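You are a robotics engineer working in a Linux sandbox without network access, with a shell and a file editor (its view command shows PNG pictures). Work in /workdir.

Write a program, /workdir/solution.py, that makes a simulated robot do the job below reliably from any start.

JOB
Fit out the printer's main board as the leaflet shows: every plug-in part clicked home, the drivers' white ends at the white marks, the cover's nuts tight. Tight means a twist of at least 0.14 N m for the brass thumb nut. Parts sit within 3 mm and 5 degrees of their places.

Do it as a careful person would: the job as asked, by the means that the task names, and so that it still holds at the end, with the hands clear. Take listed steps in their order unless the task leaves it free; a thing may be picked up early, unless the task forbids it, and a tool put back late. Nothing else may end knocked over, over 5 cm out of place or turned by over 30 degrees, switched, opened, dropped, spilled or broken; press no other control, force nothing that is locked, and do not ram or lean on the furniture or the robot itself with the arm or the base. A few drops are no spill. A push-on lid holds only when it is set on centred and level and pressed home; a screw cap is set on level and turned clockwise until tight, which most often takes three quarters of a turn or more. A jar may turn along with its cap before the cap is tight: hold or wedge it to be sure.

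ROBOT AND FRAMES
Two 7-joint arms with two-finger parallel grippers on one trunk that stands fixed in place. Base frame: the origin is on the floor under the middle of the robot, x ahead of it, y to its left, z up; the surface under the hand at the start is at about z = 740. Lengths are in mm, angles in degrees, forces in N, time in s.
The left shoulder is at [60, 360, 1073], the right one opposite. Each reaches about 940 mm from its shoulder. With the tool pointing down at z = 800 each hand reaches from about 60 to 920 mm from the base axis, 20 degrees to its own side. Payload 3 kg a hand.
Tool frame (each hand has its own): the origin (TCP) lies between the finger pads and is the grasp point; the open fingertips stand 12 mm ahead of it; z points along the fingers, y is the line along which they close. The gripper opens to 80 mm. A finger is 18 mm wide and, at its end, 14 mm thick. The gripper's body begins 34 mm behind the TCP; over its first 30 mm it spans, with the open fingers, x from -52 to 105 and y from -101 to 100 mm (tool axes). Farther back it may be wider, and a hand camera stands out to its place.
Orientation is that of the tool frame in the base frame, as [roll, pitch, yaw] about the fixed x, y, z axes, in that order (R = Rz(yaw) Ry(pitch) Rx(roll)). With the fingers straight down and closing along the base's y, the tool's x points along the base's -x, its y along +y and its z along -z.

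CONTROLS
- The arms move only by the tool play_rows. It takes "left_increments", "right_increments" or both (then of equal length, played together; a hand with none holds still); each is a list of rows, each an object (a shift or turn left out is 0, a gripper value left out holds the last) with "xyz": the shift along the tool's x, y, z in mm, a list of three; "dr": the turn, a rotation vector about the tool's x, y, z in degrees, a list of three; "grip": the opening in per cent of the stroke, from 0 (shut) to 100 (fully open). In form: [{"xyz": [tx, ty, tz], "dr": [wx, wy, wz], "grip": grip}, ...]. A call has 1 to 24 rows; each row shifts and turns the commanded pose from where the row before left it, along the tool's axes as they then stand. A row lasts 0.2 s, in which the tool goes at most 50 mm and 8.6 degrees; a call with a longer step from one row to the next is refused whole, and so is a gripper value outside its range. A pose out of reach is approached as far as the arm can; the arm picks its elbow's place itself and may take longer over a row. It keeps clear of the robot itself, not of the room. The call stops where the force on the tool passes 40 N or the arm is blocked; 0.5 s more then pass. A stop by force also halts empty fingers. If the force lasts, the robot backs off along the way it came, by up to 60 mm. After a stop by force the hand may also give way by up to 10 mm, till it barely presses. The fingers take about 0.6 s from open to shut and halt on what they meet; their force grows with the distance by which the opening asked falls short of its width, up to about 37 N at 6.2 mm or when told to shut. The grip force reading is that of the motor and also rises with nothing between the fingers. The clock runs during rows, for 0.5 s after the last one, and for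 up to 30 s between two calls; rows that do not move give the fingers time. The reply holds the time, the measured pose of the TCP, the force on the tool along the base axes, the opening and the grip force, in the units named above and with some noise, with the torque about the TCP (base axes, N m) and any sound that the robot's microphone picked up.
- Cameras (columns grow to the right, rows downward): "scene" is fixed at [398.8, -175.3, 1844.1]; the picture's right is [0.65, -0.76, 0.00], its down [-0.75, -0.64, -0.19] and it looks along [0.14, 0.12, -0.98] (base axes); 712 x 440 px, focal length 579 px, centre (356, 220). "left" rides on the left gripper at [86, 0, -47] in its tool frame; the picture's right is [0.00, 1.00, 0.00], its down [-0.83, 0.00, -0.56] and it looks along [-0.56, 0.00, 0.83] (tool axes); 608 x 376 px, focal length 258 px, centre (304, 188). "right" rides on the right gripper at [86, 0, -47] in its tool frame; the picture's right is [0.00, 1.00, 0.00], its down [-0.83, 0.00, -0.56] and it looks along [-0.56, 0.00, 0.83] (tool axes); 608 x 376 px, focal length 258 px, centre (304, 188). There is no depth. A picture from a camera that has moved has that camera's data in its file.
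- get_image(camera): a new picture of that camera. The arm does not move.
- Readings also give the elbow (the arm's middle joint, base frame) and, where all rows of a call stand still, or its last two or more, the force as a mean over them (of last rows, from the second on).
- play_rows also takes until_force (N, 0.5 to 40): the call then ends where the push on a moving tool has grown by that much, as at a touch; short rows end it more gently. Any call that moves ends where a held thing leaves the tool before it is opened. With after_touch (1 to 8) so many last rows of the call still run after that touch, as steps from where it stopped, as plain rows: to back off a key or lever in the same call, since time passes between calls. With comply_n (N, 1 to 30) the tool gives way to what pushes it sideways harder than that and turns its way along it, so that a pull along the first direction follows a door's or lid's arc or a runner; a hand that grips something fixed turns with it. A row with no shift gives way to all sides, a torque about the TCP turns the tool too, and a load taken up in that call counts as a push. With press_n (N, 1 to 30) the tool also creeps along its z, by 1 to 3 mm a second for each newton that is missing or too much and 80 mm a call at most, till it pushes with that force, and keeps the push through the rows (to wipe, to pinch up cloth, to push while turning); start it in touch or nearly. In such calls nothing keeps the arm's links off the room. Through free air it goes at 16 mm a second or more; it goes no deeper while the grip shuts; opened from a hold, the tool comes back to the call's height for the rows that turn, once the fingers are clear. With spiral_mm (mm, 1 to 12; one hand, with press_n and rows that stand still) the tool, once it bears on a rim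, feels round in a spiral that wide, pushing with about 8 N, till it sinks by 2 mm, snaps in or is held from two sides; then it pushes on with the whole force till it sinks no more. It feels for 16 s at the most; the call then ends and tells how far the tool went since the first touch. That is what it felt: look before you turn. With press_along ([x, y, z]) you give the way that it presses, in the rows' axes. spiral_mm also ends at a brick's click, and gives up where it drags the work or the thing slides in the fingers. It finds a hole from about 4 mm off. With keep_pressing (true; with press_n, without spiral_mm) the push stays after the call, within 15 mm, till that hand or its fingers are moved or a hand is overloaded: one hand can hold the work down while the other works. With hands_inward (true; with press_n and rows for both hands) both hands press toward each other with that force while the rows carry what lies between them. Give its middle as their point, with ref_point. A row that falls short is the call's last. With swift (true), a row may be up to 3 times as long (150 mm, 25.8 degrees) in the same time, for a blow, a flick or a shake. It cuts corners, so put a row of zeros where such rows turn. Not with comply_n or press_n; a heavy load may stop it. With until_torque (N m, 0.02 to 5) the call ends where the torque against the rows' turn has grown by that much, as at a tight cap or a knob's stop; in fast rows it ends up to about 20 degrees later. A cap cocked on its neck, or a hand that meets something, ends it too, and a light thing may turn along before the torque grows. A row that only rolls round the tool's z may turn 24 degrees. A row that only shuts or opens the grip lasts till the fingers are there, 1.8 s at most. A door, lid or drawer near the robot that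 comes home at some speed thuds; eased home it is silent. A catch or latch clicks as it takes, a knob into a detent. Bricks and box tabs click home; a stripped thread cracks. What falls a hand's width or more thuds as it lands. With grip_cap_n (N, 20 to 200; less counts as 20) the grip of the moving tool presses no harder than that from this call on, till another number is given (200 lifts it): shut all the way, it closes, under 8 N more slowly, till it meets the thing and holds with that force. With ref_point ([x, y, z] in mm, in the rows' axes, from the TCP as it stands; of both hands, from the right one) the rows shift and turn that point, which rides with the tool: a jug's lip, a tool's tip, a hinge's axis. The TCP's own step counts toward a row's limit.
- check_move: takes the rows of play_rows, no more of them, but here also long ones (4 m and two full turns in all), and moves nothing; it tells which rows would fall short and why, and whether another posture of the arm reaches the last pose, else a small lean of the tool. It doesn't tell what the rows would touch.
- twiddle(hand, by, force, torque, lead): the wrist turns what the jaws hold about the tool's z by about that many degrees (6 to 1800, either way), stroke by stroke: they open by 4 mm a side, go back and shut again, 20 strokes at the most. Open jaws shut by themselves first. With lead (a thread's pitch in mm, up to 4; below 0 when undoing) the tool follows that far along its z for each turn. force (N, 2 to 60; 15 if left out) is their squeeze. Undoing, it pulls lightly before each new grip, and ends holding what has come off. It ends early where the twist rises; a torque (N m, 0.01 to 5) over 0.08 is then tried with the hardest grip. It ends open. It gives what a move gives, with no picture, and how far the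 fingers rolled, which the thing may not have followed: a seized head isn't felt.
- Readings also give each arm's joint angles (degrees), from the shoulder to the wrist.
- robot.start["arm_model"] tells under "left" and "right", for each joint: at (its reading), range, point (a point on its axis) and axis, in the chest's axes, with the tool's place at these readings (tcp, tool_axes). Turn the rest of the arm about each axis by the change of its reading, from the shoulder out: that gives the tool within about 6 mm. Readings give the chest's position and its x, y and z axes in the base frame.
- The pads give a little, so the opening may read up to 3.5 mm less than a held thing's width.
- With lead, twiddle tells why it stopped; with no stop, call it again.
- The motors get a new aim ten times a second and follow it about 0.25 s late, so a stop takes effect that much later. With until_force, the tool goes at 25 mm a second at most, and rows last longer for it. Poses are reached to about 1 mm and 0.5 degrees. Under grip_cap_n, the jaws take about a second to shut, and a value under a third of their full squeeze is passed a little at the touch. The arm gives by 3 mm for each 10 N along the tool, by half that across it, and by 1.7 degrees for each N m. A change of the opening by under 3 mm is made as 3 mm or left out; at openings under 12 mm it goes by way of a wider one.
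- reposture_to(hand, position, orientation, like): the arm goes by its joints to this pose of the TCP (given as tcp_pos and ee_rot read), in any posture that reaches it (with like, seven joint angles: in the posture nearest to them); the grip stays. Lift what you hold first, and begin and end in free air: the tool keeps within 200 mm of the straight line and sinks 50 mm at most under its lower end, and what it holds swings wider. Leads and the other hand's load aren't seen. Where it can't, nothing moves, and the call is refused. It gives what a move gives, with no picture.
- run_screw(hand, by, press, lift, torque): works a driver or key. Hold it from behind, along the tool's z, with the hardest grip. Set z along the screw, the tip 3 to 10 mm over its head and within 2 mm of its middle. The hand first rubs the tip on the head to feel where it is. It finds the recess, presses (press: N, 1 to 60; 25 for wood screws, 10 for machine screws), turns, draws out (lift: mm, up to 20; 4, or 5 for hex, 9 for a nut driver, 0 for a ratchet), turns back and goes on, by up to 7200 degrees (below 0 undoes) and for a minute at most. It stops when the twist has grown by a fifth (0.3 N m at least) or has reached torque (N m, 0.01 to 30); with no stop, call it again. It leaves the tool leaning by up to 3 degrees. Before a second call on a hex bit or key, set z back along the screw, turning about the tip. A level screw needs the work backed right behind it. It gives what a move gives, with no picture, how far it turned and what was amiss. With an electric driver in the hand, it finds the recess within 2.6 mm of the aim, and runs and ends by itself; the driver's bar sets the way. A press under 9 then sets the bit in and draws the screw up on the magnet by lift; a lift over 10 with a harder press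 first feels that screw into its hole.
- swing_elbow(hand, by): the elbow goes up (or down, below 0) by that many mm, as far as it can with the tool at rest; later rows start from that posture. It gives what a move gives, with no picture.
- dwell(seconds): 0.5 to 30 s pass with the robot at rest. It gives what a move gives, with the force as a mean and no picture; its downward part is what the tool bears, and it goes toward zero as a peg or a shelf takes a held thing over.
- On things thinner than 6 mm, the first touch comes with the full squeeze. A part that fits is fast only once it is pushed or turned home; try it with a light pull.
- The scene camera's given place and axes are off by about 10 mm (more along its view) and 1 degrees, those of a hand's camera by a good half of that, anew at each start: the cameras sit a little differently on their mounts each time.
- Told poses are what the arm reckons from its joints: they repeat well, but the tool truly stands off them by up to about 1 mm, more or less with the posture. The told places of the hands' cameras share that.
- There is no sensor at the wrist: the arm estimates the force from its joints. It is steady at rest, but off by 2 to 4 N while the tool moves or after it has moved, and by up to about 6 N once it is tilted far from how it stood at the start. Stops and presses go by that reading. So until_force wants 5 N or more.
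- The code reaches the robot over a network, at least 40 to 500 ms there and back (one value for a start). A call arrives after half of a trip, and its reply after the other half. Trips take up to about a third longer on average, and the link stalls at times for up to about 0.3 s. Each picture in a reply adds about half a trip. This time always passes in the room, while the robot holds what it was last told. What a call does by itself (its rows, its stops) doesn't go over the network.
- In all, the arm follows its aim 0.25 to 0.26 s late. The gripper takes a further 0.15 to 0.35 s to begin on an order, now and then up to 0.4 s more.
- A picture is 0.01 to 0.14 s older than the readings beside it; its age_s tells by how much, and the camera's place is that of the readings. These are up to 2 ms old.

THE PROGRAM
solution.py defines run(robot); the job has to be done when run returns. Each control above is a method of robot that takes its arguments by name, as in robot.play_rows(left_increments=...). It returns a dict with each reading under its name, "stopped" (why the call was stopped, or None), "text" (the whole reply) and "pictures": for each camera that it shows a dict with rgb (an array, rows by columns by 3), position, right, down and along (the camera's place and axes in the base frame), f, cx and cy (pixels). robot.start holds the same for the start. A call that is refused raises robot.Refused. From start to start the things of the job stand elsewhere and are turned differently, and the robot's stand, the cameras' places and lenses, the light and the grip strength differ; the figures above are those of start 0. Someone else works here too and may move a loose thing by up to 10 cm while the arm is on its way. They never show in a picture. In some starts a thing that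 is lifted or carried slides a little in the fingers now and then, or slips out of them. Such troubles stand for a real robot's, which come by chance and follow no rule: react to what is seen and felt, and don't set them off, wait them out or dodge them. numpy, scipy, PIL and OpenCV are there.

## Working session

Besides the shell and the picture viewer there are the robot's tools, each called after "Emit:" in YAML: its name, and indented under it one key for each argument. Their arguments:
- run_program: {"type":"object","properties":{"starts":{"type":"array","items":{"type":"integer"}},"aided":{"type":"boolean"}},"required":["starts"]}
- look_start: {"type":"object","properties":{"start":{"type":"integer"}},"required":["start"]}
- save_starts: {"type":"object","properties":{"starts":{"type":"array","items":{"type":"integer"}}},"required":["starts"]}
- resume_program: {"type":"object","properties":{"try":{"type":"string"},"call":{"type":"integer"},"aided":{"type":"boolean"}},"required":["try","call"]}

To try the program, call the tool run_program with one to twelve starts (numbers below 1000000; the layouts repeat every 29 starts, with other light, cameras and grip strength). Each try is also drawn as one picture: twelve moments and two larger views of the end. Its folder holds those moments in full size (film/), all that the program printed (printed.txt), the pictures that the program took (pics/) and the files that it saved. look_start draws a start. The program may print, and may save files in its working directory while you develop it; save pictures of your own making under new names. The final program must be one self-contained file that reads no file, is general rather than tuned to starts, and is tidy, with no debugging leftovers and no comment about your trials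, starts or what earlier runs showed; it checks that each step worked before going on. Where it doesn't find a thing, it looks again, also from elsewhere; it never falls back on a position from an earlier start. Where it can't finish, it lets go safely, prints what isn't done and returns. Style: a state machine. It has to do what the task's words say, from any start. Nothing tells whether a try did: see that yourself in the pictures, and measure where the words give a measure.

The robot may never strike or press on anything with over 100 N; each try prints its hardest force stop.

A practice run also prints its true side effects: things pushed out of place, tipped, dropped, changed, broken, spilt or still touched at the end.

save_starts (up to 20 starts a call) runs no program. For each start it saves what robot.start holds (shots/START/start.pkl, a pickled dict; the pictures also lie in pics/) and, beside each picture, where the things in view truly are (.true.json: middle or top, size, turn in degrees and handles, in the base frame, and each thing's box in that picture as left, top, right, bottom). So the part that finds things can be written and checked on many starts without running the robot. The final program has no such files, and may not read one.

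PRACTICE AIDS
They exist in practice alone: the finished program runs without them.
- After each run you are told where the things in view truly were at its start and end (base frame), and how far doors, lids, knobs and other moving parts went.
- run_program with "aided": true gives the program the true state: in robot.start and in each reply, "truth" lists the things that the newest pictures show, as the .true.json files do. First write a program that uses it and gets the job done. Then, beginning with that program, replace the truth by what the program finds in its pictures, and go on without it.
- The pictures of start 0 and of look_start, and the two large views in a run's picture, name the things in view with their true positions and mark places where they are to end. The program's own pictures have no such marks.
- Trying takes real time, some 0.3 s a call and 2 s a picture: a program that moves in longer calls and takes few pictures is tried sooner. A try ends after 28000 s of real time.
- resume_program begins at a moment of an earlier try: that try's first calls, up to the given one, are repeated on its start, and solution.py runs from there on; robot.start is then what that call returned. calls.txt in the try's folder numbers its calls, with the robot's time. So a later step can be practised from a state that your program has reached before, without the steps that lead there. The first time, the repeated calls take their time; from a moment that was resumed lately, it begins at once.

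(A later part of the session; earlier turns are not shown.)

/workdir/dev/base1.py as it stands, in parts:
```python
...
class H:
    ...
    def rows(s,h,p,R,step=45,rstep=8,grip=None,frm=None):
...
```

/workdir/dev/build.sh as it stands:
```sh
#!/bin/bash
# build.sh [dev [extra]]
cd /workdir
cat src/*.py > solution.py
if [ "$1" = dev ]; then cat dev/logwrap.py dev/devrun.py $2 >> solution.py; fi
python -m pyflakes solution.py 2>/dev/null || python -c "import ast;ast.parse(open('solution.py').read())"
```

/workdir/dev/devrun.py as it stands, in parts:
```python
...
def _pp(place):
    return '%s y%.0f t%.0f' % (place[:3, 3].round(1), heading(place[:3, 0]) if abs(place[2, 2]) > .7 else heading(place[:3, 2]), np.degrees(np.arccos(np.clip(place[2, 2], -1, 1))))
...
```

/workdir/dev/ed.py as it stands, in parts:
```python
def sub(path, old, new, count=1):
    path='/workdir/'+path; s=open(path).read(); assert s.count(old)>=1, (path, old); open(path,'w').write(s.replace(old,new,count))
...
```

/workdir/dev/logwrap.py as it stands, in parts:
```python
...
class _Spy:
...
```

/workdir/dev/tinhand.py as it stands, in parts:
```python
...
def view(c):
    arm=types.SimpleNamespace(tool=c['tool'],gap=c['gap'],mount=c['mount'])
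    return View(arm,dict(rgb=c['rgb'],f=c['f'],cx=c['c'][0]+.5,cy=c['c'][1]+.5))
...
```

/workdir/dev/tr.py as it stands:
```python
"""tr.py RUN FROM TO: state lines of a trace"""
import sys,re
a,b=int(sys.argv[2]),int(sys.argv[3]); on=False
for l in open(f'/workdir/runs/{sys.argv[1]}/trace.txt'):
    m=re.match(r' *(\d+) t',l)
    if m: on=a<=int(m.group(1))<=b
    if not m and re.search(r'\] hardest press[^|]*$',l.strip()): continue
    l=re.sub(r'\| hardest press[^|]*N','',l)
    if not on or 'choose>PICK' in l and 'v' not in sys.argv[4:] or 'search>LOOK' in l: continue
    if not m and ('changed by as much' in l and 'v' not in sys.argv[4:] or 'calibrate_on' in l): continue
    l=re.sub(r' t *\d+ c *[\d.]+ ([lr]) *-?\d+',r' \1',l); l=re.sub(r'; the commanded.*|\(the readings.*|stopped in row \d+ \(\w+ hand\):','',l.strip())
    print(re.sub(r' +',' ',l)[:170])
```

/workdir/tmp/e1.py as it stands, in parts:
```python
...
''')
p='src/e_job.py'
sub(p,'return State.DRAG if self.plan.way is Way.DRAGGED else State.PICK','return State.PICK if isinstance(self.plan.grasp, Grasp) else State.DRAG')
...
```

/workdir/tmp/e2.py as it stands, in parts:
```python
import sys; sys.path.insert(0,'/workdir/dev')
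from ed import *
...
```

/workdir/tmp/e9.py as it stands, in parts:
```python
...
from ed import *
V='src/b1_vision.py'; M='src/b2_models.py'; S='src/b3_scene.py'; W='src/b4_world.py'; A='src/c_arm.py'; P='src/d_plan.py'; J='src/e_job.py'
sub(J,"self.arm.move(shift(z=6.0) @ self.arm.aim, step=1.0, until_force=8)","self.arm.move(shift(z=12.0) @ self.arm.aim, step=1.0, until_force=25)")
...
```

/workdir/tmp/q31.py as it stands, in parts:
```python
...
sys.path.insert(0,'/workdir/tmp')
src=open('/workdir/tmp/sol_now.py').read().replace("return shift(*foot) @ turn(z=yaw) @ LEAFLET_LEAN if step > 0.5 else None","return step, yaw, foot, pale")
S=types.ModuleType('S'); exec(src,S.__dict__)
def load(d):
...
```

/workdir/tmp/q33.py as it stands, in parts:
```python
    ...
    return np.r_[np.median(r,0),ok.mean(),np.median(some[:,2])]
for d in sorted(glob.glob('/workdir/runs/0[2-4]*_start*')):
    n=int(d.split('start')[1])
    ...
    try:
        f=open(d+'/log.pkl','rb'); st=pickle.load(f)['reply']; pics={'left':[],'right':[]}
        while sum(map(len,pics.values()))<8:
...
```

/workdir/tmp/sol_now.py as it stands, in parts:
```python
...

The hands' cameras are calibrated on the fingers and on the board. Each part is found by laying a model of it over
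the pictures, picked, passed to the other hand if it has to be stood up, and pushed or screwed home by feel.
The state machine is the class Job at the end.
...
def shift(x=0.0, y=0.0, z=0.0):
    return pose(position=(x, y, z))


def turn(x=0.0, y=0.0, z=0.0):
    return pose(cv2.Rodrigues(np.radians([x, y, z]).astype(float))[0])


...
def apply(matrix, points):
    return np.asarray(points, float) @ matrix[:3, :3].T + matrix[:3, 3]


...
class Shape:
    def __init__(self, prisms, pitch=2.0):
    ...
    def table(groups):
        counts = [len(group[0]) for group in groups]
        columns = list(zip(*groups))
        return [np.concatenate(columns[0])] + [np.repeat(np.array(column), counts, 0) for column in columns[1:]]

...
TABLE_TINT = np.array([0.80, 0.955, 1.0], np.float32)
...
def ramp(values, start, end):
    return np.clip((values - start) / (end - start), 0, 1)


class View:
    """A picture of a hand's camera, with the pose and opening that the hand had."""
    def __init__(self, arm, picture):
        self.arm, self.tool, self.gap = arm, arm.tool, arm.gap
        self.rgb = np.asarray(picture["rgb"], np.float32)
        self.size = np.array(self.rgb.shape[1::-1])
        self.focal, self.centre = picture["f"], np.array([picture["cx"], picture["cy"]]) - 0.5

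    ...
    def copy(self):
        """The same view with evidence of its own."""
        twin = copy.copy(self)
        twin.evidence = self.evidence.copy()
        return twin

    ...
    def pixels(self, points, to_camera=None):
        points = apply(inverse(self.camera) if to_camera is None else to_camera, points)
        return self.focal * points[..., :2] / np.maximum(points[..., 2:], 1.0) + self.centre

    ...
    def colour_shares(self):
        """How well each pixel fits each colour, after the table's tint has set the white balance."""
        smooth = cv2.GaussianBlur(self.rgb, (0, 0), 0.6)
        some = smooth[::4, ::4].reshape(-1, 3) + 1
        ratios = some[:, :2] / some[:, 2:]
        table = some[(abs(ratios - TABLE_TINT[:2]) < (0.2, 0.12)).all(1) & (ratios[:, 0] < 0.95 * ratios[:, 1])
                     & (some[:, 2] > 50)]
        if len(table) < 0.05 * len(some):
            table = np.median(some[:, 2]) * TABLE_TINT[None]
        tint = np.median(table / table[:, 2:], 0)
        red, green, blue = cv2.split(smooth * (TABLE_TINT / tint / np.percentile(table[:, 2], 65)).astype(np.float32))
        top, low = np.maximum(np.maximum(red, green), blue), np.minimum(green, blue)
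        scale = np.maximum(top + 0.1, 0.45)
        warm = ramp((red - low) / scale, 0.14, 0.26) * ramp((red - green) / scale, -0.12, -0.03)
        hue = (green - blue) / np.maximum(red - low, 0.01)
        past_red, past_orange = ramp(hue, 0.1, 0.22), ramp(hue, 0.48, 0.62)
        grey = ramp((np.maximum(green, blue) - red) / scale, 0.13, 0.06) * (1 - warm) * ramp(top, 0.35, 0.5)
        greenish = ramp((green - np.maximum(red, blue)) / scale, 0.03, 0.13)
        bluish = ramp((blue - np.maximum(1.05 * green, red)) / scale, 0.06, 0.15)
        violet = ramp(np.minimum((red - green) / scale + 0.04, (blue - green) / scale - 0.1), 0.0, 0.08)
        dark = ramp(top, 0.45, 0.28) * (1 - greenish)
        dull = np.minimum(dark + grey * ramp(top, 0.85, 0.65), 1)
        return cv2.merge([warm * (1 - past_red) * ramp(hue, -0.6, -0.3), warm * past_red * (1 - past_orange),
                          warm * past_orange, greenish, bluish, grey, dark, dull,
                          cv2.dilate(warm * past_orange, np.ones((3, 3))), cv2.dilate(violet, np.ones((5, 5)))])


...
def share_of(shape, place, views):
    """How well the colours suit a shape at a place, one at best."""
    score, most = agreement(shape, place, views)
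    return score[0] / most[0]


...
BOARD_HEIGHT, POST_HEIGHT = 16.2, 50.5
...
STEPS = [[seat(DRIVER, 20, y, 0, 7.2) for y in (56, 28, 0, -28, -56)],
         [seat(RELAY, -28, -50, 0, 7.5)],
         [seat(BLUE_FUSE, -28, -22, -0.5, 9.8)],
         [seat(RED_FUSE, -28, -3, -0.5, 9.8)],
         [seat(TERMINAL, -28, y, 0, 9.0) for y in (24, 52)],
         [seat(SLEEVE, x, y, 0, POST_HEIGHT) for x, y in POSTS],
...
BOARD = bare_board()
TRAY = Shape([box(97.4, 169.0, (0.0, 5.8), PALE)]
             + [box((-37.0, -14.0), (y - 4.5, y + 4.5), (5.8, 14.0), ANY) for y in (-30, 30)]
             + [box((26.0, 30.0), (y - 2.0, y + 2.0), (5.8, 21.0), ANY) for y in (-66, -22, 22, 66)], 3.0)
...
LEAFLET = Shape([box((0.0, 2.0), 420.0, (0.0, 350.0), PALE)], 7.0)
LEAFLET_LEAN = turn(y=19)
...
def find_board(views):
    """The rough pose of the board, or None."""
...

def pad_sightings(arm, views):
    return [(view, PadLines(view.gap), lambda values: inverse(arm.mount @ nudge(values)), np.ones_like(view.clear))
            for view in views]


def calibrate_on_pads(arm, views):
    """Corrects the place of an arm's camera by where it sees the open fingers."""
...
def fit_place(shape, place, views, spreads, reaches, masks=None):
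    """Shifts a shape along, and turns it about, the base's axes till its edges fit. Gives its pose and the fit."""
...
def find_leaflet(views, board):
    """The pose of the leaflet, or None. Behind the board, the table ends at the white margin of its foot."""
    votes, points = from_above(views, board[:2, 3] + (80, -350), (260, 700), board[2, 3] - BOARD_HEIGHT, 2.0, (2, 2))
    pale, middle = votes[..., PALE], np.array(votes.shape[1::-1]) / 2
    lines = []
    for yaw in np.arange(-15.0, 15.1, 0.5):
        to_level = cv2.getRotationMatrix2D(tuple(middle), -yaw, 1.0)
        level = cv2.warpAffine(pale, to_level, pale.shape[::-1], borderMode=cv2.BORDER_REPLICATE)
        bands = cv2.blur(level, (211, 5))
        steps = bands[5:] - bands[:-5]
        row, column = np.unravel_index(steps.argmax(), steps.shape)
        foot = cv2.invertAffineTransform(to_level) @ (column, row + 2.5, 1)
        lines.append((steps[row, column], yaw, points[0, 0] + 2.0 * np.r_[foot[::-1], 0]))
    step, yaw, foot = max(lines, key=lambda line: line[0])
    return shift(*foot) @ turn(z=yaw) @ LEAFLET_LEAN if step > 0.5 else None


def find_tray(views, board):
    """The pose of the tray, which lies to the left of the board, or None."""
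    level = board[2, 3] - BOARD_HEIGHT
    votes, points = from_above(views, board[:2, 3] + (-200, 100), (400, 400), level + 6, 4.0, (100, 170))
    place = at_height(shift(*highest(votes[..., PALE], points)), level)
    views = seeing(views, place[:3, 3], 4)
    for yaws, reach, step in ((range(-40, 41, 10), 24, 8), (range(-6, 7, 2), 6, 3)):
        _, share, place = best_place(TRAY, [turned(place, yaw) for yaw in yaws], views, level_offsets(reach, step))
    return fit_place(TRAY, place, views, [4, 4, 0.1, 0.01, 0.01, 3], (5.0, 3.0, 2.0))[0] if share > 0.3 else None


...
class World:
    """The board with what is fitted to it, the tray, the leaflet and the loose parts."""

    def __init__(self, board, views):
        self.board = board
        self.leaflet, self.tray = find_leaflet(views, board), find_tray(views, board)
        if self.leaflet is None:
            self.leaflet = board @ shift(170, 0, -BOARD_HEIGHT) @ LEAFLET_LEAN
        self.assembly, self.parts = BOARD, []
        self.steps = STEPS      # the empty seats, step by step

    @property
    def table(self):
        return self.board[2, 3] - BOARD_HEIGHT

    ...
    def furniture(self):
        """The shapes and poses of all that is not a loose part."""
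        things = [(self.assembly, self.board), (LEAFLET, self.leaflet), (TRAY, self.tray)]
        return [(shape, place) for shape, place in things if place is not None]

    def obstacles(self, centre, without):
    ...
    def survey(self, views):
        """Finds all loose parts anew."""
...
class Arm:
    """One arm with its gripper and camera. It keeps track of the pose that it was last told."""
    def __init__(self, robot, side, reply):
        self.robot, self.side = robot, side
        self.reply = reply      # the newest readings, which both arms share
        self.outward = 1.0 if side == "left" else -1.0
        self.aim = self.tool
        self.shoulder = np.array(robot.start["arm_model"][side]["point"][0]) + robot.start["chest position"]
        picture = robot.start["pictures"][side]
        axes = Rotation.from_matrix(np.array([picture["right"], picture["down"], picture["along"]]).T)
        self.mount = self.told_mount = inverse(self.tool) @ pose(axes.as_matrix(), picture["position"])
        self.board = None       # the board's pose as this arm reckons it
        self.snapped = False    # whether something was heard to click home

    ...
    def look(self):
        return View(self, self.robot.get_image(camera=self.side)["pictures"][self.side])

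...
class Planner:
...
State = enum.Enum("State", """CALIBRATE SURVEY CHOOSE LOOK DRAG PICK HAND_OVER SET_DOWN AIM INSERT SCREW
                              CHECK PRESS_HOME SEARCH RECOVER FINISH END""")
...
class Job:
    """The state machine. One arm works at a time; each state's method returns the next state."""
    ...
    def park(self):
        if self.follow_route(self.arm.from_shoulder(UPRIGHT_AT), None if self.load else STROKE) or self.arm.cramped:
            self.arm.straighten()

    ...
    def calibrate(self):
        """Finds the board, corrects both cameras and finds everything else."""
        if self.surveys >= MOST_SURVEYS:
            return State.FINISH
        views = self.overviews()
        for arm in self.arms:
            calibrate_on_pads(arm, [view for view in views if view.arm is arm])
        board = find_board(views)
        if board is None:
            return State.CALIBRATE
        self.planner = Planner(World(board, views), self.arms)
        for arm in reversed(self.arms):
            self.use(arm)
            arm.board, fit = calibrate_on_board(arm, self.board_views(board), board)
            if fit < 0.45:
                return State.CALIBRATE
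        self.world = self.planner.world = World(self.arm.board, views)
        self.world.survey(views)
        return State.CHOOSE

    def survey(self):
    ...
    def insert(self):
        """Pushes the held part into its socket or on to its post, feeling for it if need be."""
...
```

```bash
cd /workdir && cp -r src tmp/src_049 && cat src/*.py > tmp/sol_old.py && cat > tmp/e3.py <<'EOF'
import sys; sys.path.insert(0,'/workdir/dev')
from ed import *
sub('src/b1_vision.py','''        """How well each pixel fits each colour, after the table's tint has set the white balance."""
        smooth = cv2.GaussianBlur(self.rgb, (0, 0), 0.6)
''','''        """How well each pixel fits each colour, after the table's tint has set the white balance."""
        smooth = cv2.GaussianBlur(self.rgb, (0, 0), 0.6) * self.arm.balance
''')
sub('src/b3_scene.py','''def pad_sightings(arm, views):
''','''def calibrate_colours(arm, views):
    """Takes the colour cast out of an arm's camera, by pictures that mostly show the table."""
    some = np.concatenate([view.rgb[::4, ::4].reshape(-1, 3) for view in views]) + 1
    arm.balance = TABLE_TINT / np.median(some / some[:, 2:], 0)


def pad_sightings(arm, views):
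''')
sub('src/c_arm.py','''        self.board = None       # the board's pose as this arm reckons it
''','''        self.balance = 1.0      # the gains that take the cast out of its camera's colours
        self.board = None       # the board's pose as this arm reckons it
''')
sub('src/b4_world.py','''    def __init__(self, board, views):
        self.board = board
        self.leaflet, self.tray = find_leaflet(views, board), find_tray(views, board)
        if self.leaflet is None:
            self.leaflet = board @ shift(170, 0, -BOARD_HEIGHT) @ LEAFLET_LEAN
        self.assembly, self.parts = BOARD, []
        self.steps = STEPS      # the empty seats, step by step
''','''    def __init__(self, board, leaflet, tray):
        self.board, self.leaflet, self.tray = board, leaflet, tray
        self.assembly, self.parts = BOARD, []
        self.steps = STEPS      # the empty seats, step by step

    @classmethod
    def around(cls, board, views):
        """The world that views show round the board, or None if the leaflet or the tray isn't seen."""
        leaflet, tray = find_leaflet(views, board), find_tray(views, board)
        return None if leaflet is None or tray is None else cls(board, leaflet, tray)
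''')
sub('src/b4_world.py','''        things = [(self.assembly, self.board), (LEAFLET, self.leaflet), (TRAY, self.tray)]
        return [(shape, place) for shape, place in things if place is not None]
''','''        return [(self.assembly, self.board), (LEAFLET, self.leaflet), (TRAY, self.tray)]
''')
sub('src/e_job.py','''        """Finds the board, corrects both cameras and finds everything else."""
''','''        """Finds the board, corrects both cameras and finds everything else. If need be, it looks from elsewhere."""
''')
sub('src/e_job.py','''            calibrate_on_pads(arm, [view for view in views if view.arm is arm])
        board = find_board(views)
        if board is None:
            return State.CALIBRATE
        self.planner = Planner(World(board, views), self.arms)
''','''            own_views = [view for view in views if view.arm is arm]
            calibrate_colours(arm, own_views)
            calibrate_on_pads(arm, own_views)
        board = find_board(views)
        rough = None if board is None else World.around(board, views)
        if not rough:
            return State.CALIBRATE
        self.planner = Planner(rough, self.arms)
''')
sub('src/e_job.py','''        self.world = self.planner.world = World(self.arm.board, views)
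        self.world.survey(views)
''','''        self.world = World.around(self.arm.board, views)
        if not self.world:
            return State.CALIBRATE
        self.planner.world = self.world
        self.world.survey(views)
''')
EOF
python tmp/e3.py && cat src/*.py > tmp/sol_now.py && python -m pyflakes tmp/sol_now.py; awk 'length>120' src/*.py
cat > tmp/q34.py <<'EOF'
"""old against new white balance on logged pictures: leaflet, tray, and the colour share of each part after a look"""
import sys,pickle,glob,numpy as np,types,cv2
def module(path):
    src=open(path).read().replace("return shift(*foot) @ turn(z=yaw) @ LEAFLET_LEAN if step > 0.5 else None","return step")
    src=src.replace("return fit_place(TRAY, place, views, [4, 4, 0.1, 0.01, 0.01, 3], (5.0, 3.0, 2.0))[0] if share > 0.3 else None","return share")
    S=types.ModuleType('S'); exec(src,S.__dict__); return S
M=[module('/workdir/tmp/sol_old.py'),module('/workdir/tmp/sol_now.py')]
seen=set()
for d in sorted(sum((glob.glob('/workdir/runs/'+a) for a in sys.argv[1:]),[])):
    log=[]
    try:
        f=open(d+'/log.pkl','rb')
        while True: log.append(pickle.load(f))
    except Exception: pass
    notes=[e for e in log if e['call']=='note']
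    if not notes or notes[0]['state']!='calibrate' or not any(e['state']=='choose' for e in notes): continue
    first=next(e for e in notes if e['state']=='choose'); out=[]
    for S in M:
        K={st[0].kind.name:st[0].kind for st in S.STEPS}
        st=log[0]['reply']; rd=dict(st); arms={s:S.Arm(types.SimpleNamespace(start=st),s,rd) for s in('left','right')}
        for a,m in zip(arms.values(),first['mounts']): a.mount=m
        views=[]; shares=[]; prev=None
        for e in log[1:]:
            if e['call']=='get_image':
                side=e['args']['camera']; p=dict(e['reply']['pictures'][side]); p['rgb']=cv2.imdecode(p['rgb'],-1); views.append(S.View(arms[side],p))
                if prev=='calibrate' and len(views)==8:
                    if hasattr(S,'calibrate_colours'):
                        for a in arms.values(): S.calibrate_colours(a,[v for v in views if v.arm is a])
                    head=(S.find_leaflet(views,first['board']),S.find_tray(views,first['board']),S.share_of(S.BOARD,first['board'],views))
            elif e['call']=='note':
                if prev=='look' and e['part'] and views: shares.append(S.share_of(K[e['part'][0]].shape,e['part'][1],views))
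                prev=e['state']; views=[]
            else: rd.update(e['reply'])
        out.append((np.array(head),np.array(shares)))
    (h0,s0),(h1,s1)=out
    print(d[-12:],h0.round(2),h1.round(2),'looks %d mean %.3f>%.3f change %.2f..%.2f'%(len(s0),s0.mean(),s1.mean(),(s1-s0).min(),(s1-s0).max()),flush=True)
EOF
export OMP_NUM_THREADS=1 OPENBLAS_NUM_THREADS=1; (python tmp/q34.py '040*' '047*' '038*' > tmp/o1.txt 2>&1 & python tmp/q34.py '045*' '046*' > tmp/o2.txt 2>&1; wait); cat tmp/o1.txt tmp/o2.txt
```

```text
/038_start32 [1.51 0.98 0.76] [1.52 0.98 0.76] looks 23 mean 0.940>0.939 change -0.00..0.00
/038_start33 [1.34 0.98 0.76] [1.34 0.98 0.75] looks 25 mean 0.920>0.919 change -0.00..0.00
/038_start35 [1.36 0.95 0.77] [1.36 0.95 0.77] looks 26 mean 0.941>0.940 change -0.00..0.00
/038_start38 [1.45 0.99 0.76] [1.46 0.99 0.76] looks 30 mean 0.921>0.920 change -0.00..0.00
/038_start40 [1.31 0.97 0.74] [1.31 0.97 0.74] looks 23 mean 0.913>0.912 change -0.01..0.00
/038_start43 [1.35 0.97 0.73] [1.36 0.96 0.73] looks 20 mean 0.897>0.896 change -0.01..-0.00
/038_start44 [1.22 0.98 0.76] [1.22 0.98 0.76] looks 23 mean 0.931>0.931 change -0.00..0.00
/038_start45 [1.29 0.99 0.74] [1.29 0.99 0.74] looks 28 mean 0.925>0.924 change -0.00..0.00
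/038_start46 [1.32 0.86 0.77] [1.32 0.86 0.77] looks 20 mean 0.936>0.936 change -0.00..0.00
/038_start47 [1.37 0.98 0.76] [1.37 0.98 0.76] looks 21 mean 0.932>0.933 change -0.00..0.00
/038_start48 [1.33 0.97 0.74] [1.33 0.97 0.74] looks 23 mean 0.916>0.917 change -0.00..0.00
/038_start52 [1.42 0.98 0.76] [1.42 0.98 0.76] looks 34 mean 0.933>0.932 change -0.00..0.00
/040_start49 [1.47 0.99 0.75] [1.47 0.99 0.75] looks 57 mean 0.923>0.923 change -0.01..0.00
/040_start50 [1.42 0.96 0.77] [1.41 0.96 0.77] looks 17 mean 0.852>0.853 change -0.00..0.00
/040_start51 [0.19 0.63 0.68] [1.2  0.97 0.69] looks 33 mean 0.842>0.825 change -0.35..0.27
/040_start53 [1.3  0.99 0.73] [1.31 0.99 0.72] looks 30 mean 0.818>0.812 change -0.02..0.00
/040_start54 [1.48 0.98 0.76] [1.47 0.98 0.76] looks 34 mean 0.937>0.937 change -0.00..0.01
/040_start55 [1.45 0.98 0.74] [1.45 0.98 0.74] looks 47 mean 0.929>0.929 change -0.00..0.00
/040_start56 [1.44 0.98 0.76] [1.43 0.99 0.76] looks 46 mean 0.935>0.935 change -0.00..0.00
/040_start74 [1.36 0.98 0.74] [1.36 0.98 0.74] looks 43 mean 0.892>0.891 change -0.01..0.00
047_start200 [1.46 0.97 0.73] [1.46 0.98 0.73] looks 40 mean 0.933>0.934 change -0.00..0.01
047_start201 [1.32 0.99 0.72] [1.33 0.99 0.72] looks 40 mean 0.911>0.910 change -0.01..0.00
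047_start202 [1.34 0.95 0.73] [1.34 0.94 0.73] looks 45 mean 0.942>0.942 change -0.00..0.00
047_start204 [1.36 0.97 0.74] [1.36 0.97 0.74] looks 36 mean 0.838>0.837 change -0.01..0.00
047_start207 [1.26 0.97 0.73] [1.29 0.97 0.75] looks 35 mean 0.752>0.782 change -0.20..0.13
047_start208 [1.36 0.96 0.73] [1.36 0.96 0.73] looks 47 mean 0.879>0.878 change -0.00..0.00
047_start212 [1.47 0.98 0.75] [1.48 0.98 0.75] looks 43 mean 0.926>0.926 change -0.00..0.00
047_start219 [1.31 0.97 0.74] [1.31 0.97 0.74] looks 42 mean 0.889>0.889 change -0.00..0.00
045_start121 [1.22 0.96 0.73] [1.22 0.96 0.73] looks 29 mean 0.931>0.931 change -0.00..0.00
045_start123 [1.36 0.97 0.73] [1.36 0.97 0.74] looks 30 mean 0.873>0.875 change -0.01..0.03
045_start124 [1.19 0.98 0.7 ] [1.19 0.98 0.7 ] looks 23 mean 0.932>0.932 change -0.00..0.00
045_start126 [1.37 0.98 0.75] [1.37 0.98 0.75] looks 23 mean 0.918>0.917 change -0.00..0.00
045_start128 [1.33 0.99 0.75] [1.34 0.99 0.75] looks 24 mean 0.934>0.933 change -0.01..0.00
045_start129 [1.39 0.99 0.75] [1.39 0.99 0.75] looks 23 mean 0.912>0.910 change -0.02..0.00
045_start136 [1.46 0.99 0.75] [1.47 0.99 0.75] looks 26 mean 0.927>0.927 change -0.00..0.00
045_start137 [1.26 0.97 0.72] [1.27 0.97 0.72] looks 24 mean 0.890>0.889 change -0.01..-0.00
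045_start138 [1.26 0.98 0.73] [1.27 0.98 0.73] looks 22 mean 0.910>0.909 change -0.01..0.00
045_start140 [1.43 0.98 0.75] [1.43 0.98 0.75] looks 24 mean 0.918>0.917 change -0.00..0.00
045_start142 [1.28 0.99 0.76] [1.29 0.99 0.75] looks 25 mean 0.900>0.900 change -0.01..0.00
045_start143 [1.4  0.98 0.75] [1.41 0.98 0.75] looks 25 mean 0.938>0.938 change -0.00..0.00
046_start145 [1.32 0.99 0.76] [1.32 0.98 0.76] looks 28 mean 0.932>0.931 change -0.00..0.00
046_start146 [1.47 0.97 0.75] [1.47 0.98 0.75] looks 23 mean 0.925>0.925 change -0.00..0.00
046_start147 [1.36 0.96 0.73] [1.37 0.96 0.73] looks 27 mean 0.894>0.893 change -0.01..0.00
046_start148 [1.51 0.98 0.74] [1.52 0.98 0.73] looks 27 mean 0.920>0.917 change -0.06..0.00
046_start149 [1.27 0.98 0.74] [1.27 0.98 0.73] looks 24 mean 0.920>0.916 change -0.04..0.00
046_start151 [1.4  0.95 0.75] [1.39 0.95 0.75] looks 25 mean 0.930>0.931 change -0.00..0.00
046_start154 [1.42 0.98 0.74] [1.43 0.98 0.74] looks 23 mean 0.907>0.907 change -0.00..0.00
046_start156 [1.39 0.98 0.76] [1.4  0.98 0.76] looks 24 mean 0.941>0.941 change -0.00..0.00
046_start159 [1.41 0.97 0.75] [1.41 0.97 0.75] looks 23 mean 0.907>0.906 change -0.00..0.00
046_start160 [1.19 0.97 0.71] [1.19 0.97 0.7 ] looks 28 mean 0.936>0.935 change -0.01..0.00
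046_start161 [1.32 0.98 0.75] [1.32 0.98 0.75] looks 21 mean 0.891>0.889 change -0.01..0.01
046_start162 [1.32 0.84 0.76] [1.33 0.84 0.76] looks 20 mean 0.948>0.947 change -0.00..0.00
python3.13: No module named pyflakes
```

```bash
cd /workdir && cat > tmp/q35.py <<'EOF'
"""per look: old and new share, with crops"""
import sys,pickle,glob,numpy as np,types,cv2
def module(path):
    S=types.ModuleType('S'); exec(open(path).read(),S.__dict__); return S
M=[module('/workdir/tmp/sol_old.py'),module('/workdir/tmp/sol_now.py')]
PAL=np.array([(255,0,0),(255,140,0),(255,255,0),(0,200,0),(0,60,255),(255,255,255),(70,70,70)],float)
tiles=[]
for d in sys.argv[1:]:
    log=[]
    try:
        f=open('/workdir/runs/'+d+'/log.pkl','rb')
        while True: log.append(pickle.load(f))
    except Exception: pass
    first=next(e for e in log if e.get('state')=='choose'); out=[]
    for S in M:
        K={st[0].kind.name:st[0].kind for st in S.STEPS}
        st=log[0]['reply']; rd=dict(st); arms={s:S.Arm(types.SimpleNamespace(start=st),s,rd) for s in('left','right')}
        for a,m in zip(arms.values(),first['mounts']): a.mount=m
        views=[]; res=[]; prev=None
        for e in log[1:]:
            if e['call']=='get_image':
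                side=e['args']['camera']; p=dict(e['reply']['pictures'][side]); p['rgb']=cv2.imdecode(p['rgb'],-1); views.append(S.View(arms[side],p))
                if prev=='calibrate' and len(views)==8 and hasattr(S,'calibrate_colours'):
                    for a in arms.values(): S.calibrate_colours(a,[v for v in views if v.arm is a])
            elif e['call']=='note':
                if prev=='look' and e['part'] and views and views[0].arm.side=='right':
                    k=K[e['part'][0]]; v=views[0]; c=v.pixels(S.apply(e['part'][1],k.middle)); sh=v.colour_shares()[...,:7]
                    crop=lambda im: cv2.resize(cv2.getRectSubPix(np.clip(im,0,255).astype('uint8'),(70,70),tuple(map(float,c))),None,fx=2,fy=2,interpolation=cv2.INTER_NEAREST)
                    res.append((e['n'],k.name,S.share_of(k.shape,e['part'][1],views),crop(v.rgb),crop(sh@PAL)))
                prev=e['state']; views=[]
            else: rd.update(e['reply'])
        out.append(res)
    done=set()
    for a,b in zip(*out):
        print(d,a[0],a[1],'%.2f > %.2f'%(a[2],b[2]))
        if a[1] not in done: done.add(a[1]); tiles.append(np.vstack([a[3],a[4],b[4]]))
cv2.imwrite('/workdir/tmp/a.png',np.hstack(tiles)[...,::-1])
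EOF
export OMP_NUM_THREADS=1 OPENBLAS_NUM_THREADS=1; python tmp/q35.py 040_start51 047_start207
```

```text
040_start51 105 driver 0.66 > 0.75
040_start51 192 relay 0.96 > 0.95
040_start51 205 relay 0.83 > 0.50
040_start51 284 relay 0.85 > 0.50
040_start51 398 blue fuse 0.53 > 0.44
040_start51 426 blue fuse 0.64 > 0.64
040_start51 448 terminal block 0.81 > 0.82
040_start51 459 terminal block 0.92 > 0.92
040_start51 471 terminal block 0.74 > 0.80
040_start51 533 blue fuse 0.88 > 0.83
040_start51 545 blue fuse 0.92 > 0.83
040_start51 549 terminal block 0.77 > 0.79
040_start51 557 blue fuse 0.83 > 0.90
040_start51 621 red fuse 0.61 > 0.46
040_start51 744 terminal block 0.97 > 0.97
040_start51 762 terminal block 0.81 > 0.81
040_start51 770 terminal block 0.99 > 0.99
040_start51 778 terminal block 0.99 > 0.99
040_start51 810 terminal block 0.45 > 0.72
040_start51 824 terminal block 0.94 > 0.93
040_start51 854 terminal block 0.97 > 0.97
047_start207 124 driver 0.63 > 0.68
047_start207 163 driver 0.59 > 0.59
047_start207 248 driver 0.65 > 0.66
047_start207 297 driver 0.73 > 0.73
047_start207 338 driver 0.80 > 0.84
047_start207 372 driver 0.66 > 0.68
047_start207 401 relay 0.95 > 0.98
047_start207 477 blue fuse 0.75 > 0.55
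047_start207 516 blue fuse 0.28 > 0.26
047_start207 566 red fuse 0.69 > 0.79
047_start207 580 red fuse 0.74 > 0.86
047_start207 655 red fuse 0.70 > 0.83
047_start207 673 red fuse 0.78 > 0.79
047_start207 689 red fuse 0.74 > 0.82
047_start207 704 red fuse 0.81 > 0.86
047_start207 719 red fuse 0.81 > 0.86
047_start207 735 red fuse 0.66 > 0.74
047_start207 750 red fuse 0.74 > 0.80
047_start207 767 red fuse 0.67 > 0.80
047_start207 784 red fuse 0.78 > 0.80
047_start207 798 red fuse 0.75 > 0.83
047_start207 815 red fuse 0.74 > 0.78
047_start207 831 red fuse 0.79 > 0.84
047_start207 846 red fuse 0.65 > 0.73
047_start207 862 red fuse 0.73 > 0.79
```

View /workdir/tmp/a.png

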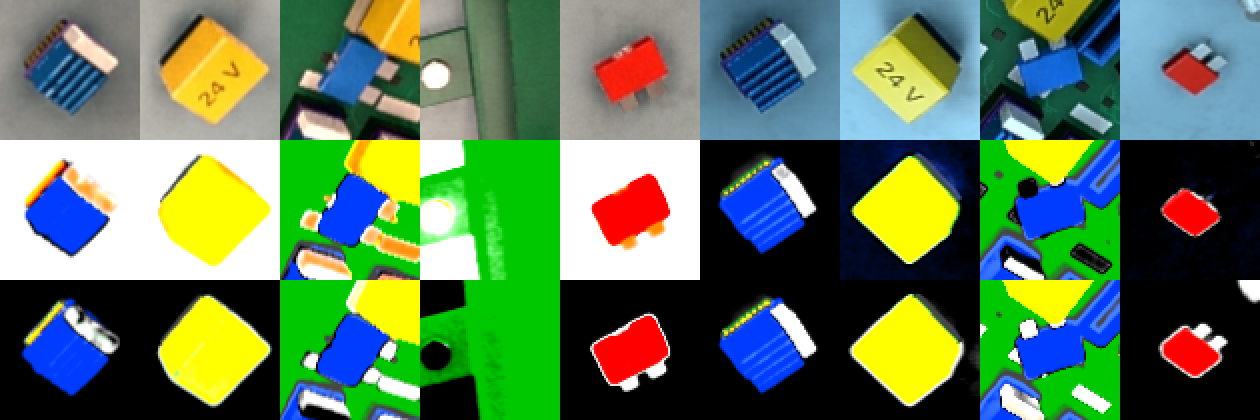

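```bash
cd /workdir && sed -i 's/if a\[1\] not in done: done.add(a\[1\]); tiles/if b[2]<a[2]-.07 or b[2]<.6: tiles/' tmp/q35.py && export OMP_NUM_THREADS=1 OPENBLAS_NUM_THREADS=1; python tmp/q35.py 040_start51 047_start207 >/dev/null; python -c "
import cv2
im=cv2.imread('/workdir/tmp/a.png')[...,::-1]
for k in range(im.shape[1]//140): print(im[70,140*k+70],im[56,140*k+60])"
```

```text
[255 232 114] [255 234 116]
[255 186  13] [253 194  20]
[ 40 110 187] [ 76 110 163]
[ 76 142 231] [ 78 142 231]
[244  26   8] [232  89  75]
[  3  66 125] [ 51  31 109]
[ 19 103 218] [  2  51 122]
[ 14 111 233] [ 29 109 220]
```

View /workdir/tmp/a.png

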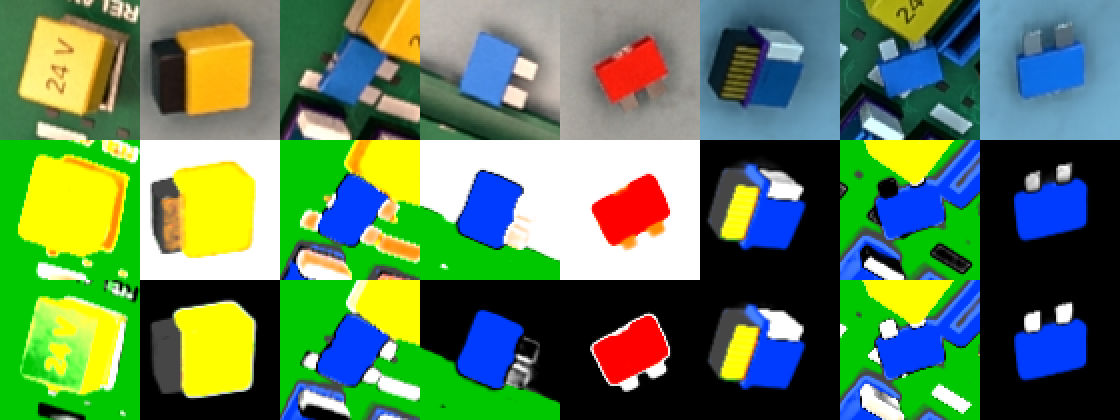

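```bash
cd /workdir && cat > tmp/e4.py <<'EOF'
import sys; sys.path.insert(0,'/workdir/dev')
from ed import *
sub('src/b1_vision.py','''        smooth = cv2.GaussianBlur(self.rgb, (0, 0), 0.6) * self.arm.balance
''','''        raw = cv2.GaussianBlur(self.rgb, (0, 0), 0.6)
        smooth = raw * self.arm.balance
''')
sub('src/b1_vision.py','''        red, green, blue = cv2.split(smooth * (TABLE_TINT / tint / np.percentile(table[:, 2], 65)).astype(np.float32))
''','''        smooth *= TABLE_TINT / tint / np.percentile(table[:, 2], 65)
        # A channel that is overexposed counts as the strongest.
        red, green, blue = cv2.split(smooth + ramp(raw, 240, 250) * (smooth.max(2, keepdims=True) - smooth))
''')
EOF
python tmp/e4.py && cat src/*.py > tmp/sol_now.py; export OMP_NUM_THREADS=1 OPENBLAS_NUM_THREADS=1; python tmp/q35.py 040_start51 047_start207 | awk '{printf "%s %s>%s | ", $2, $(NF-2), $NF}'; echo;  (python tmp/q34.py '040*' '047*' '038*' > tmp/o1.txt 2>&1 & python tmp/q34.py '045*' '046*' > tmp/o2.txt 2>&1; wait); cat tmp/o1.txt tmp/o2.txt | grep -v -E 'change -0.0[01]\.\.-?0.0[01]'
```

```text
105 0.66>0.87 | 192 0.96>0.98 | 205 0.83>0.87 | 284 0.85>0.93 | 398 0.53>0.52 | 426 0.64>0.68 | 448 0.81>0.82 | 459 0.92>0.92 | 471 0.74>0.80 | 533 0.88>0.91 | 545 0.92>0.90 | 549 0.77>0.79 | 557 0.83>0.90 | 621 0.61>0.55 | 744 0.97>0.97 | 762 0.81>0.81 | 770 0.99>0.99 | 778 0.99>0.99 | 810 0.45>0.72 | 824 0.94>0.93 | 854 0.97>0.97 | 124 0.63>0.68 | 163 0.59>0.59 | 248 0.65>0.66 | 297 0.73>0.73 | 338 0.80>0.86 | 372 0.66>0.68 | 401 0.95>0.98 | 477 0.75>0.58 | 516 0.28>0.29 | 566 0.69>0.84 | 580 0.74>0.89 | 655 0.70>0.83 | 673 0.78>0.79 | 689 0.74>0.82 | 704 0.81>0.86 | 719 0.81>0.86 | 735 0.66>0.74 | 750 0.74>0.80 | 767 0.67>0.80 | 784 0.78>0.80 | 798 0.75>0.83 | 815 0.74>0.78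 | 831 0.79>0.84 | 846 0.65>0.73 | 862 0.73>0.79 | 
/038_start38 [1.45 0.99 0.76] [1.46 0.99 0.76] looks 30 mean 0.921>0.921 change -0.00..0.02
/038_start43 [1.35 0.97 0.73] [1.36 0.96 0.73] looks 20 mean 0.897>0.898 change -0.00..0.03
/040_start51 [0.19 0.63 0.68] [1.36 0.97 0.7 ] looks 33 mean 0.842>0.865 change -0.05..0.27
/040_start53 [1.3  0.99 0.73] [1.31 0.99 0.73] looks 30 mean 0.818>0.835 change -0.02..0.09
047_start204 [1.36 0.97 0.74] [1.36 0.97 0.74] looks 36 mean 0.838>0.843 change -0.00..0.09
047_start207 [1.26 0.97 0.73] [1.29 0.97 0.75] looks 35 mean 0.752>0.787 change -0.17..0.15
045_start123 [1.36 0.97 0.73] [1.36 0.97 0.74] looks 30 mean 0.873>0.875 change -0.01..0.03
045_start126 [1.37 0.98 0.75] [1.37 0.98 0.75] looks 23 mean 0.918>0.918 change -0.00..0.03
045_start128 [1.33 0.99 0.75] [1.34 0.99 0.75] looks 24 mean 0.934>0.935 change -0.00..0.03
045_start129 [1.39 0.99 0.75] [1.39 0.99 0.75] looks 23 mean 0.912>0.912 change -0.01..0.03
046_start147 [1.36 0.96 0.73] [1.37 0.96 0.73] looks 27 mean 0.894>0.896 change -0.00..0.04
046_start148 [1.51 0.98 0.74] [1.52 0.98 0.74] looks 27 mean 0.920>0.921 change -0.06..0.08
046_start149 [1.27 0.98 0.74] [1.27 0.98 0.73] looks 24 mean 0.920>0.916 change -0.04..0.00
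046_start161 [1.32 0.98 0.75] [1.32 0.98 0.75] looks 21 mean 0.891>0.891 change -0.01..0.02
```

```bash
cd /workdir && python dev/tr.py 047_start207 470 545 | cut -c1-170; cat > tmp/q36.py <<'EOF'
import sys,pickle,glob,numpy as np,types,cv2
sys.path.insert(0,'/workdir/tmp'); import sol_now as S
PAL=np.array([(255,0,0),(255,140,0),(255,255,0),(0,200,0),(0,60,255),(255,255,255),(70,70,70)],float)
d=sys.argv[1]; want=[int(a) for a in sys.argv[2:]]; log=[]; rows=[]
try:
    f=open('/workdir/runs/'+d+'/log.pkl','rb')
    while True: log.append(pickle.load(f))
except Exception: pass
first=next(e for e in log if e.get('state')=='choose'); K={st[0].kind.name:st[0].kind for st in S.STEPS}
st=log[0]['reply']; rd=dict(st); arms={s:S.Arm(types.SimpleNamespace(start=st),s,rd) for s in('left','right')}
for a,m in zip(arms.values(),first['mounts']): a.mount=m
views=[]; prev=None
for e in log[1:]:
    if e['call']=='get_image':
        side=e['args']['camera']; p=dict(e['reply']['pictures'][side]); p['rgb']=cv2.imdecode(p['rgb'],-1); views.append(S.View(arms[side],p))
        if prev=='calibrate' and len(views)==8:
            for a in arms.values(): S.calibrate_colours(a,[v for v in views if v.arm is a])
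    elif e['call']=='note':
        if prev=='look' and e['n'] in want:
            k=K[e['part'][0]]; ims=[]
            for v in views:
                cl=np.clip(v.colour_shares()[...,:7]@PAL,0,255).astype('uint8').copy()
                for p in v.pixels(S.apply(e['part'][1],k.shape.corners)): cv2.circle(cl,(int(p[0]),int(p[1])),1,(255,0,255))
                rows.append(np.hstack([v.rgb.astype('uint8'),cl]))
        prev=e['state']; views=[]
    else: rd.update(e['reply'])
cv2.imwrite('/workdir/tmp/a.png',np.vstack(rows)[...,::-1])
EOF
python tmp/q36.py 047_start207 516
```

```text
470 r aim>SEARCH gap 0.0 held [-0.7 0. 25.9] p0.2 s1.00 f0.00 seat [-28. -22.] board [0. 0. 0.]
find_fitted d [ 0.1 -0. -0.1] s-0.32 f0.54
find_fitted d [ 0.1 0.1 -0.5] s-0.37 f0.50
find_fitted d [-0.2 0.1 -0.5] s-0.35 f0.38
find_fitted d [-0.2 0.1 -0. ] s-0.26 f0.48
find_fitted d [-0.1 0.1 -0.2] s-0.43 f0.39
473 r look>CHOOSE blue fuse [667.8 -7.5 757.6] y54 t90 s0.69 f0.85
477 r pick>SET_DOWN gap 24.0 held [ -0.2 -10. 11.3] p94.4 s1.00 f0.00
486 r set_down>CHOOSE
490 r choose>PRESS_HOME blue fuse [676. 3. 758.] ASIDE o5 p-0 c21
490 r press_home>CHOOSE
496 r choose>PRESS_HOME blue fuse [676. 3. 758.] ASIDE o5 p-0 c21
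496 r press_home>CHOOSE
501 r choose>PRESS_HOME blue fuse [676. 3. 758.] ASIDE o5 p-0 c21
501 r press_home>CHOOSE
507 r choose>PRESS_HOME blue fuse [676. 3. 758.] ASIDE o5 p-0 c21
507 r press_home>CHOOSE
512 r choose>LOOK blue fuse [480. -17. 741.] TO_OTHER_HAND o12 p-0 c2
512 r look>CHOOSE blue fuse [471.5 -29.1 741.5] y54 t90 s0.28 f0.86
516 r pick>HAND_OVER gap 17.9 held [ 3.4 -0. 11.2] p-90.1 s1.00 f0.00
find_offered d [ 0.3 -0.1 0.8] rot [0.3 0.1 0. ] s0.79 f0.73
find_offered d [-0.1 -1.1 -0.2] rot [ 0.1 -0. 0. ] s0.76 f0.77
522 l hand_over>AIM gap 17.9 held [ 0. 0. 26.] p0.1 s1.00 f0.00
537 l aim>INSERT gap 17.9 held [ 0. 0. 26.7] p0.1 s0.66 f0.57 seat [-28. -22.] board [ 0. -0.6 -0. ]
545 play_rows {'press_n': 25.0, 'spiral_mm': 4} [652.0, 6.9, 784.7] the left tool went since the first touch: [-1.9, 1.2, -3.7] | it sank and bears again, or is held from
543 l insert>AIM off [ 0.4 -1.6 32.5]
```

View /workdir/tmp/a.png

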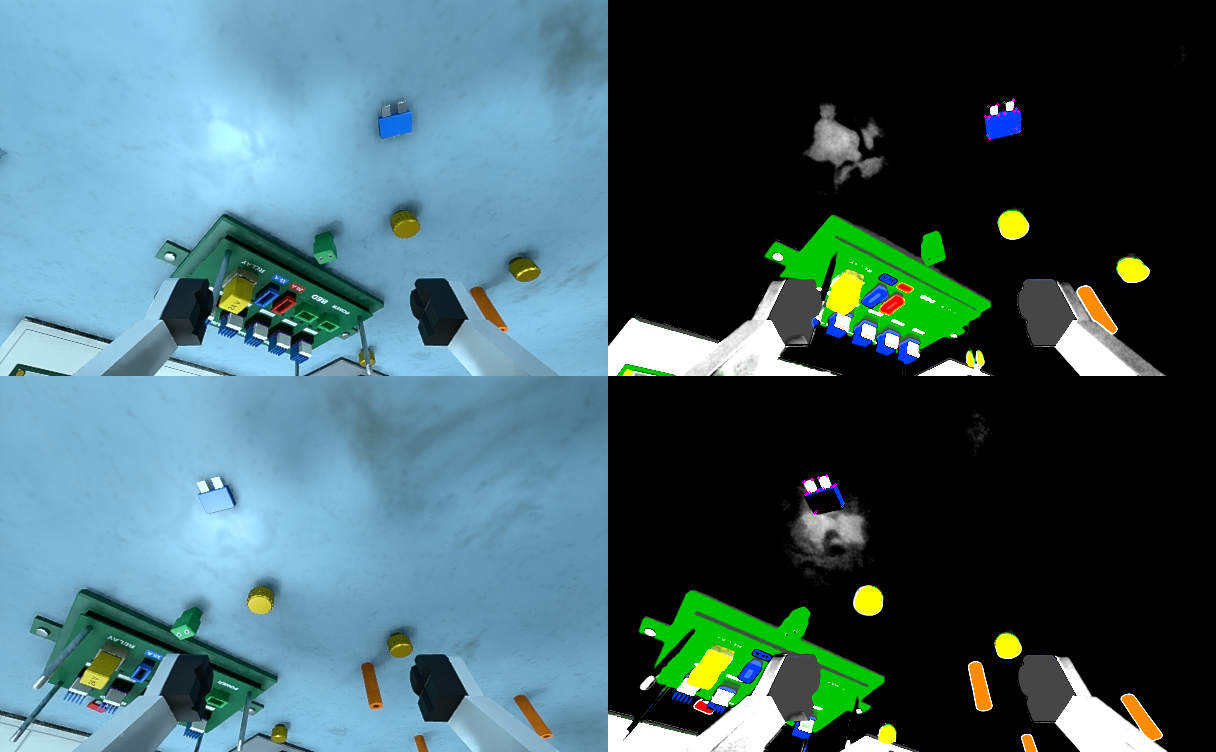

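```bash
cd /workdir && cat > dev/recal.py <<'EOF'


# ======== development only: calibrates from each set of overviews in turn ========
def run(robot):
    robot = _Spy(robot); job = Job(robot)
    for k in range(4):
        job.surveys, job.world = k, None
        r = job.calibrate(); w = job.world
        print(k, r.name, w and ('board %s leaflet %s tray %s parts %d' % (_pp(w.board), _pp(w.leaflet), _pp(w.tray), len(w.parts))))
        job.world = None
    job.park()
EOF
dev/build.sh dev dev/recal.py
```

```text
(no output)
```

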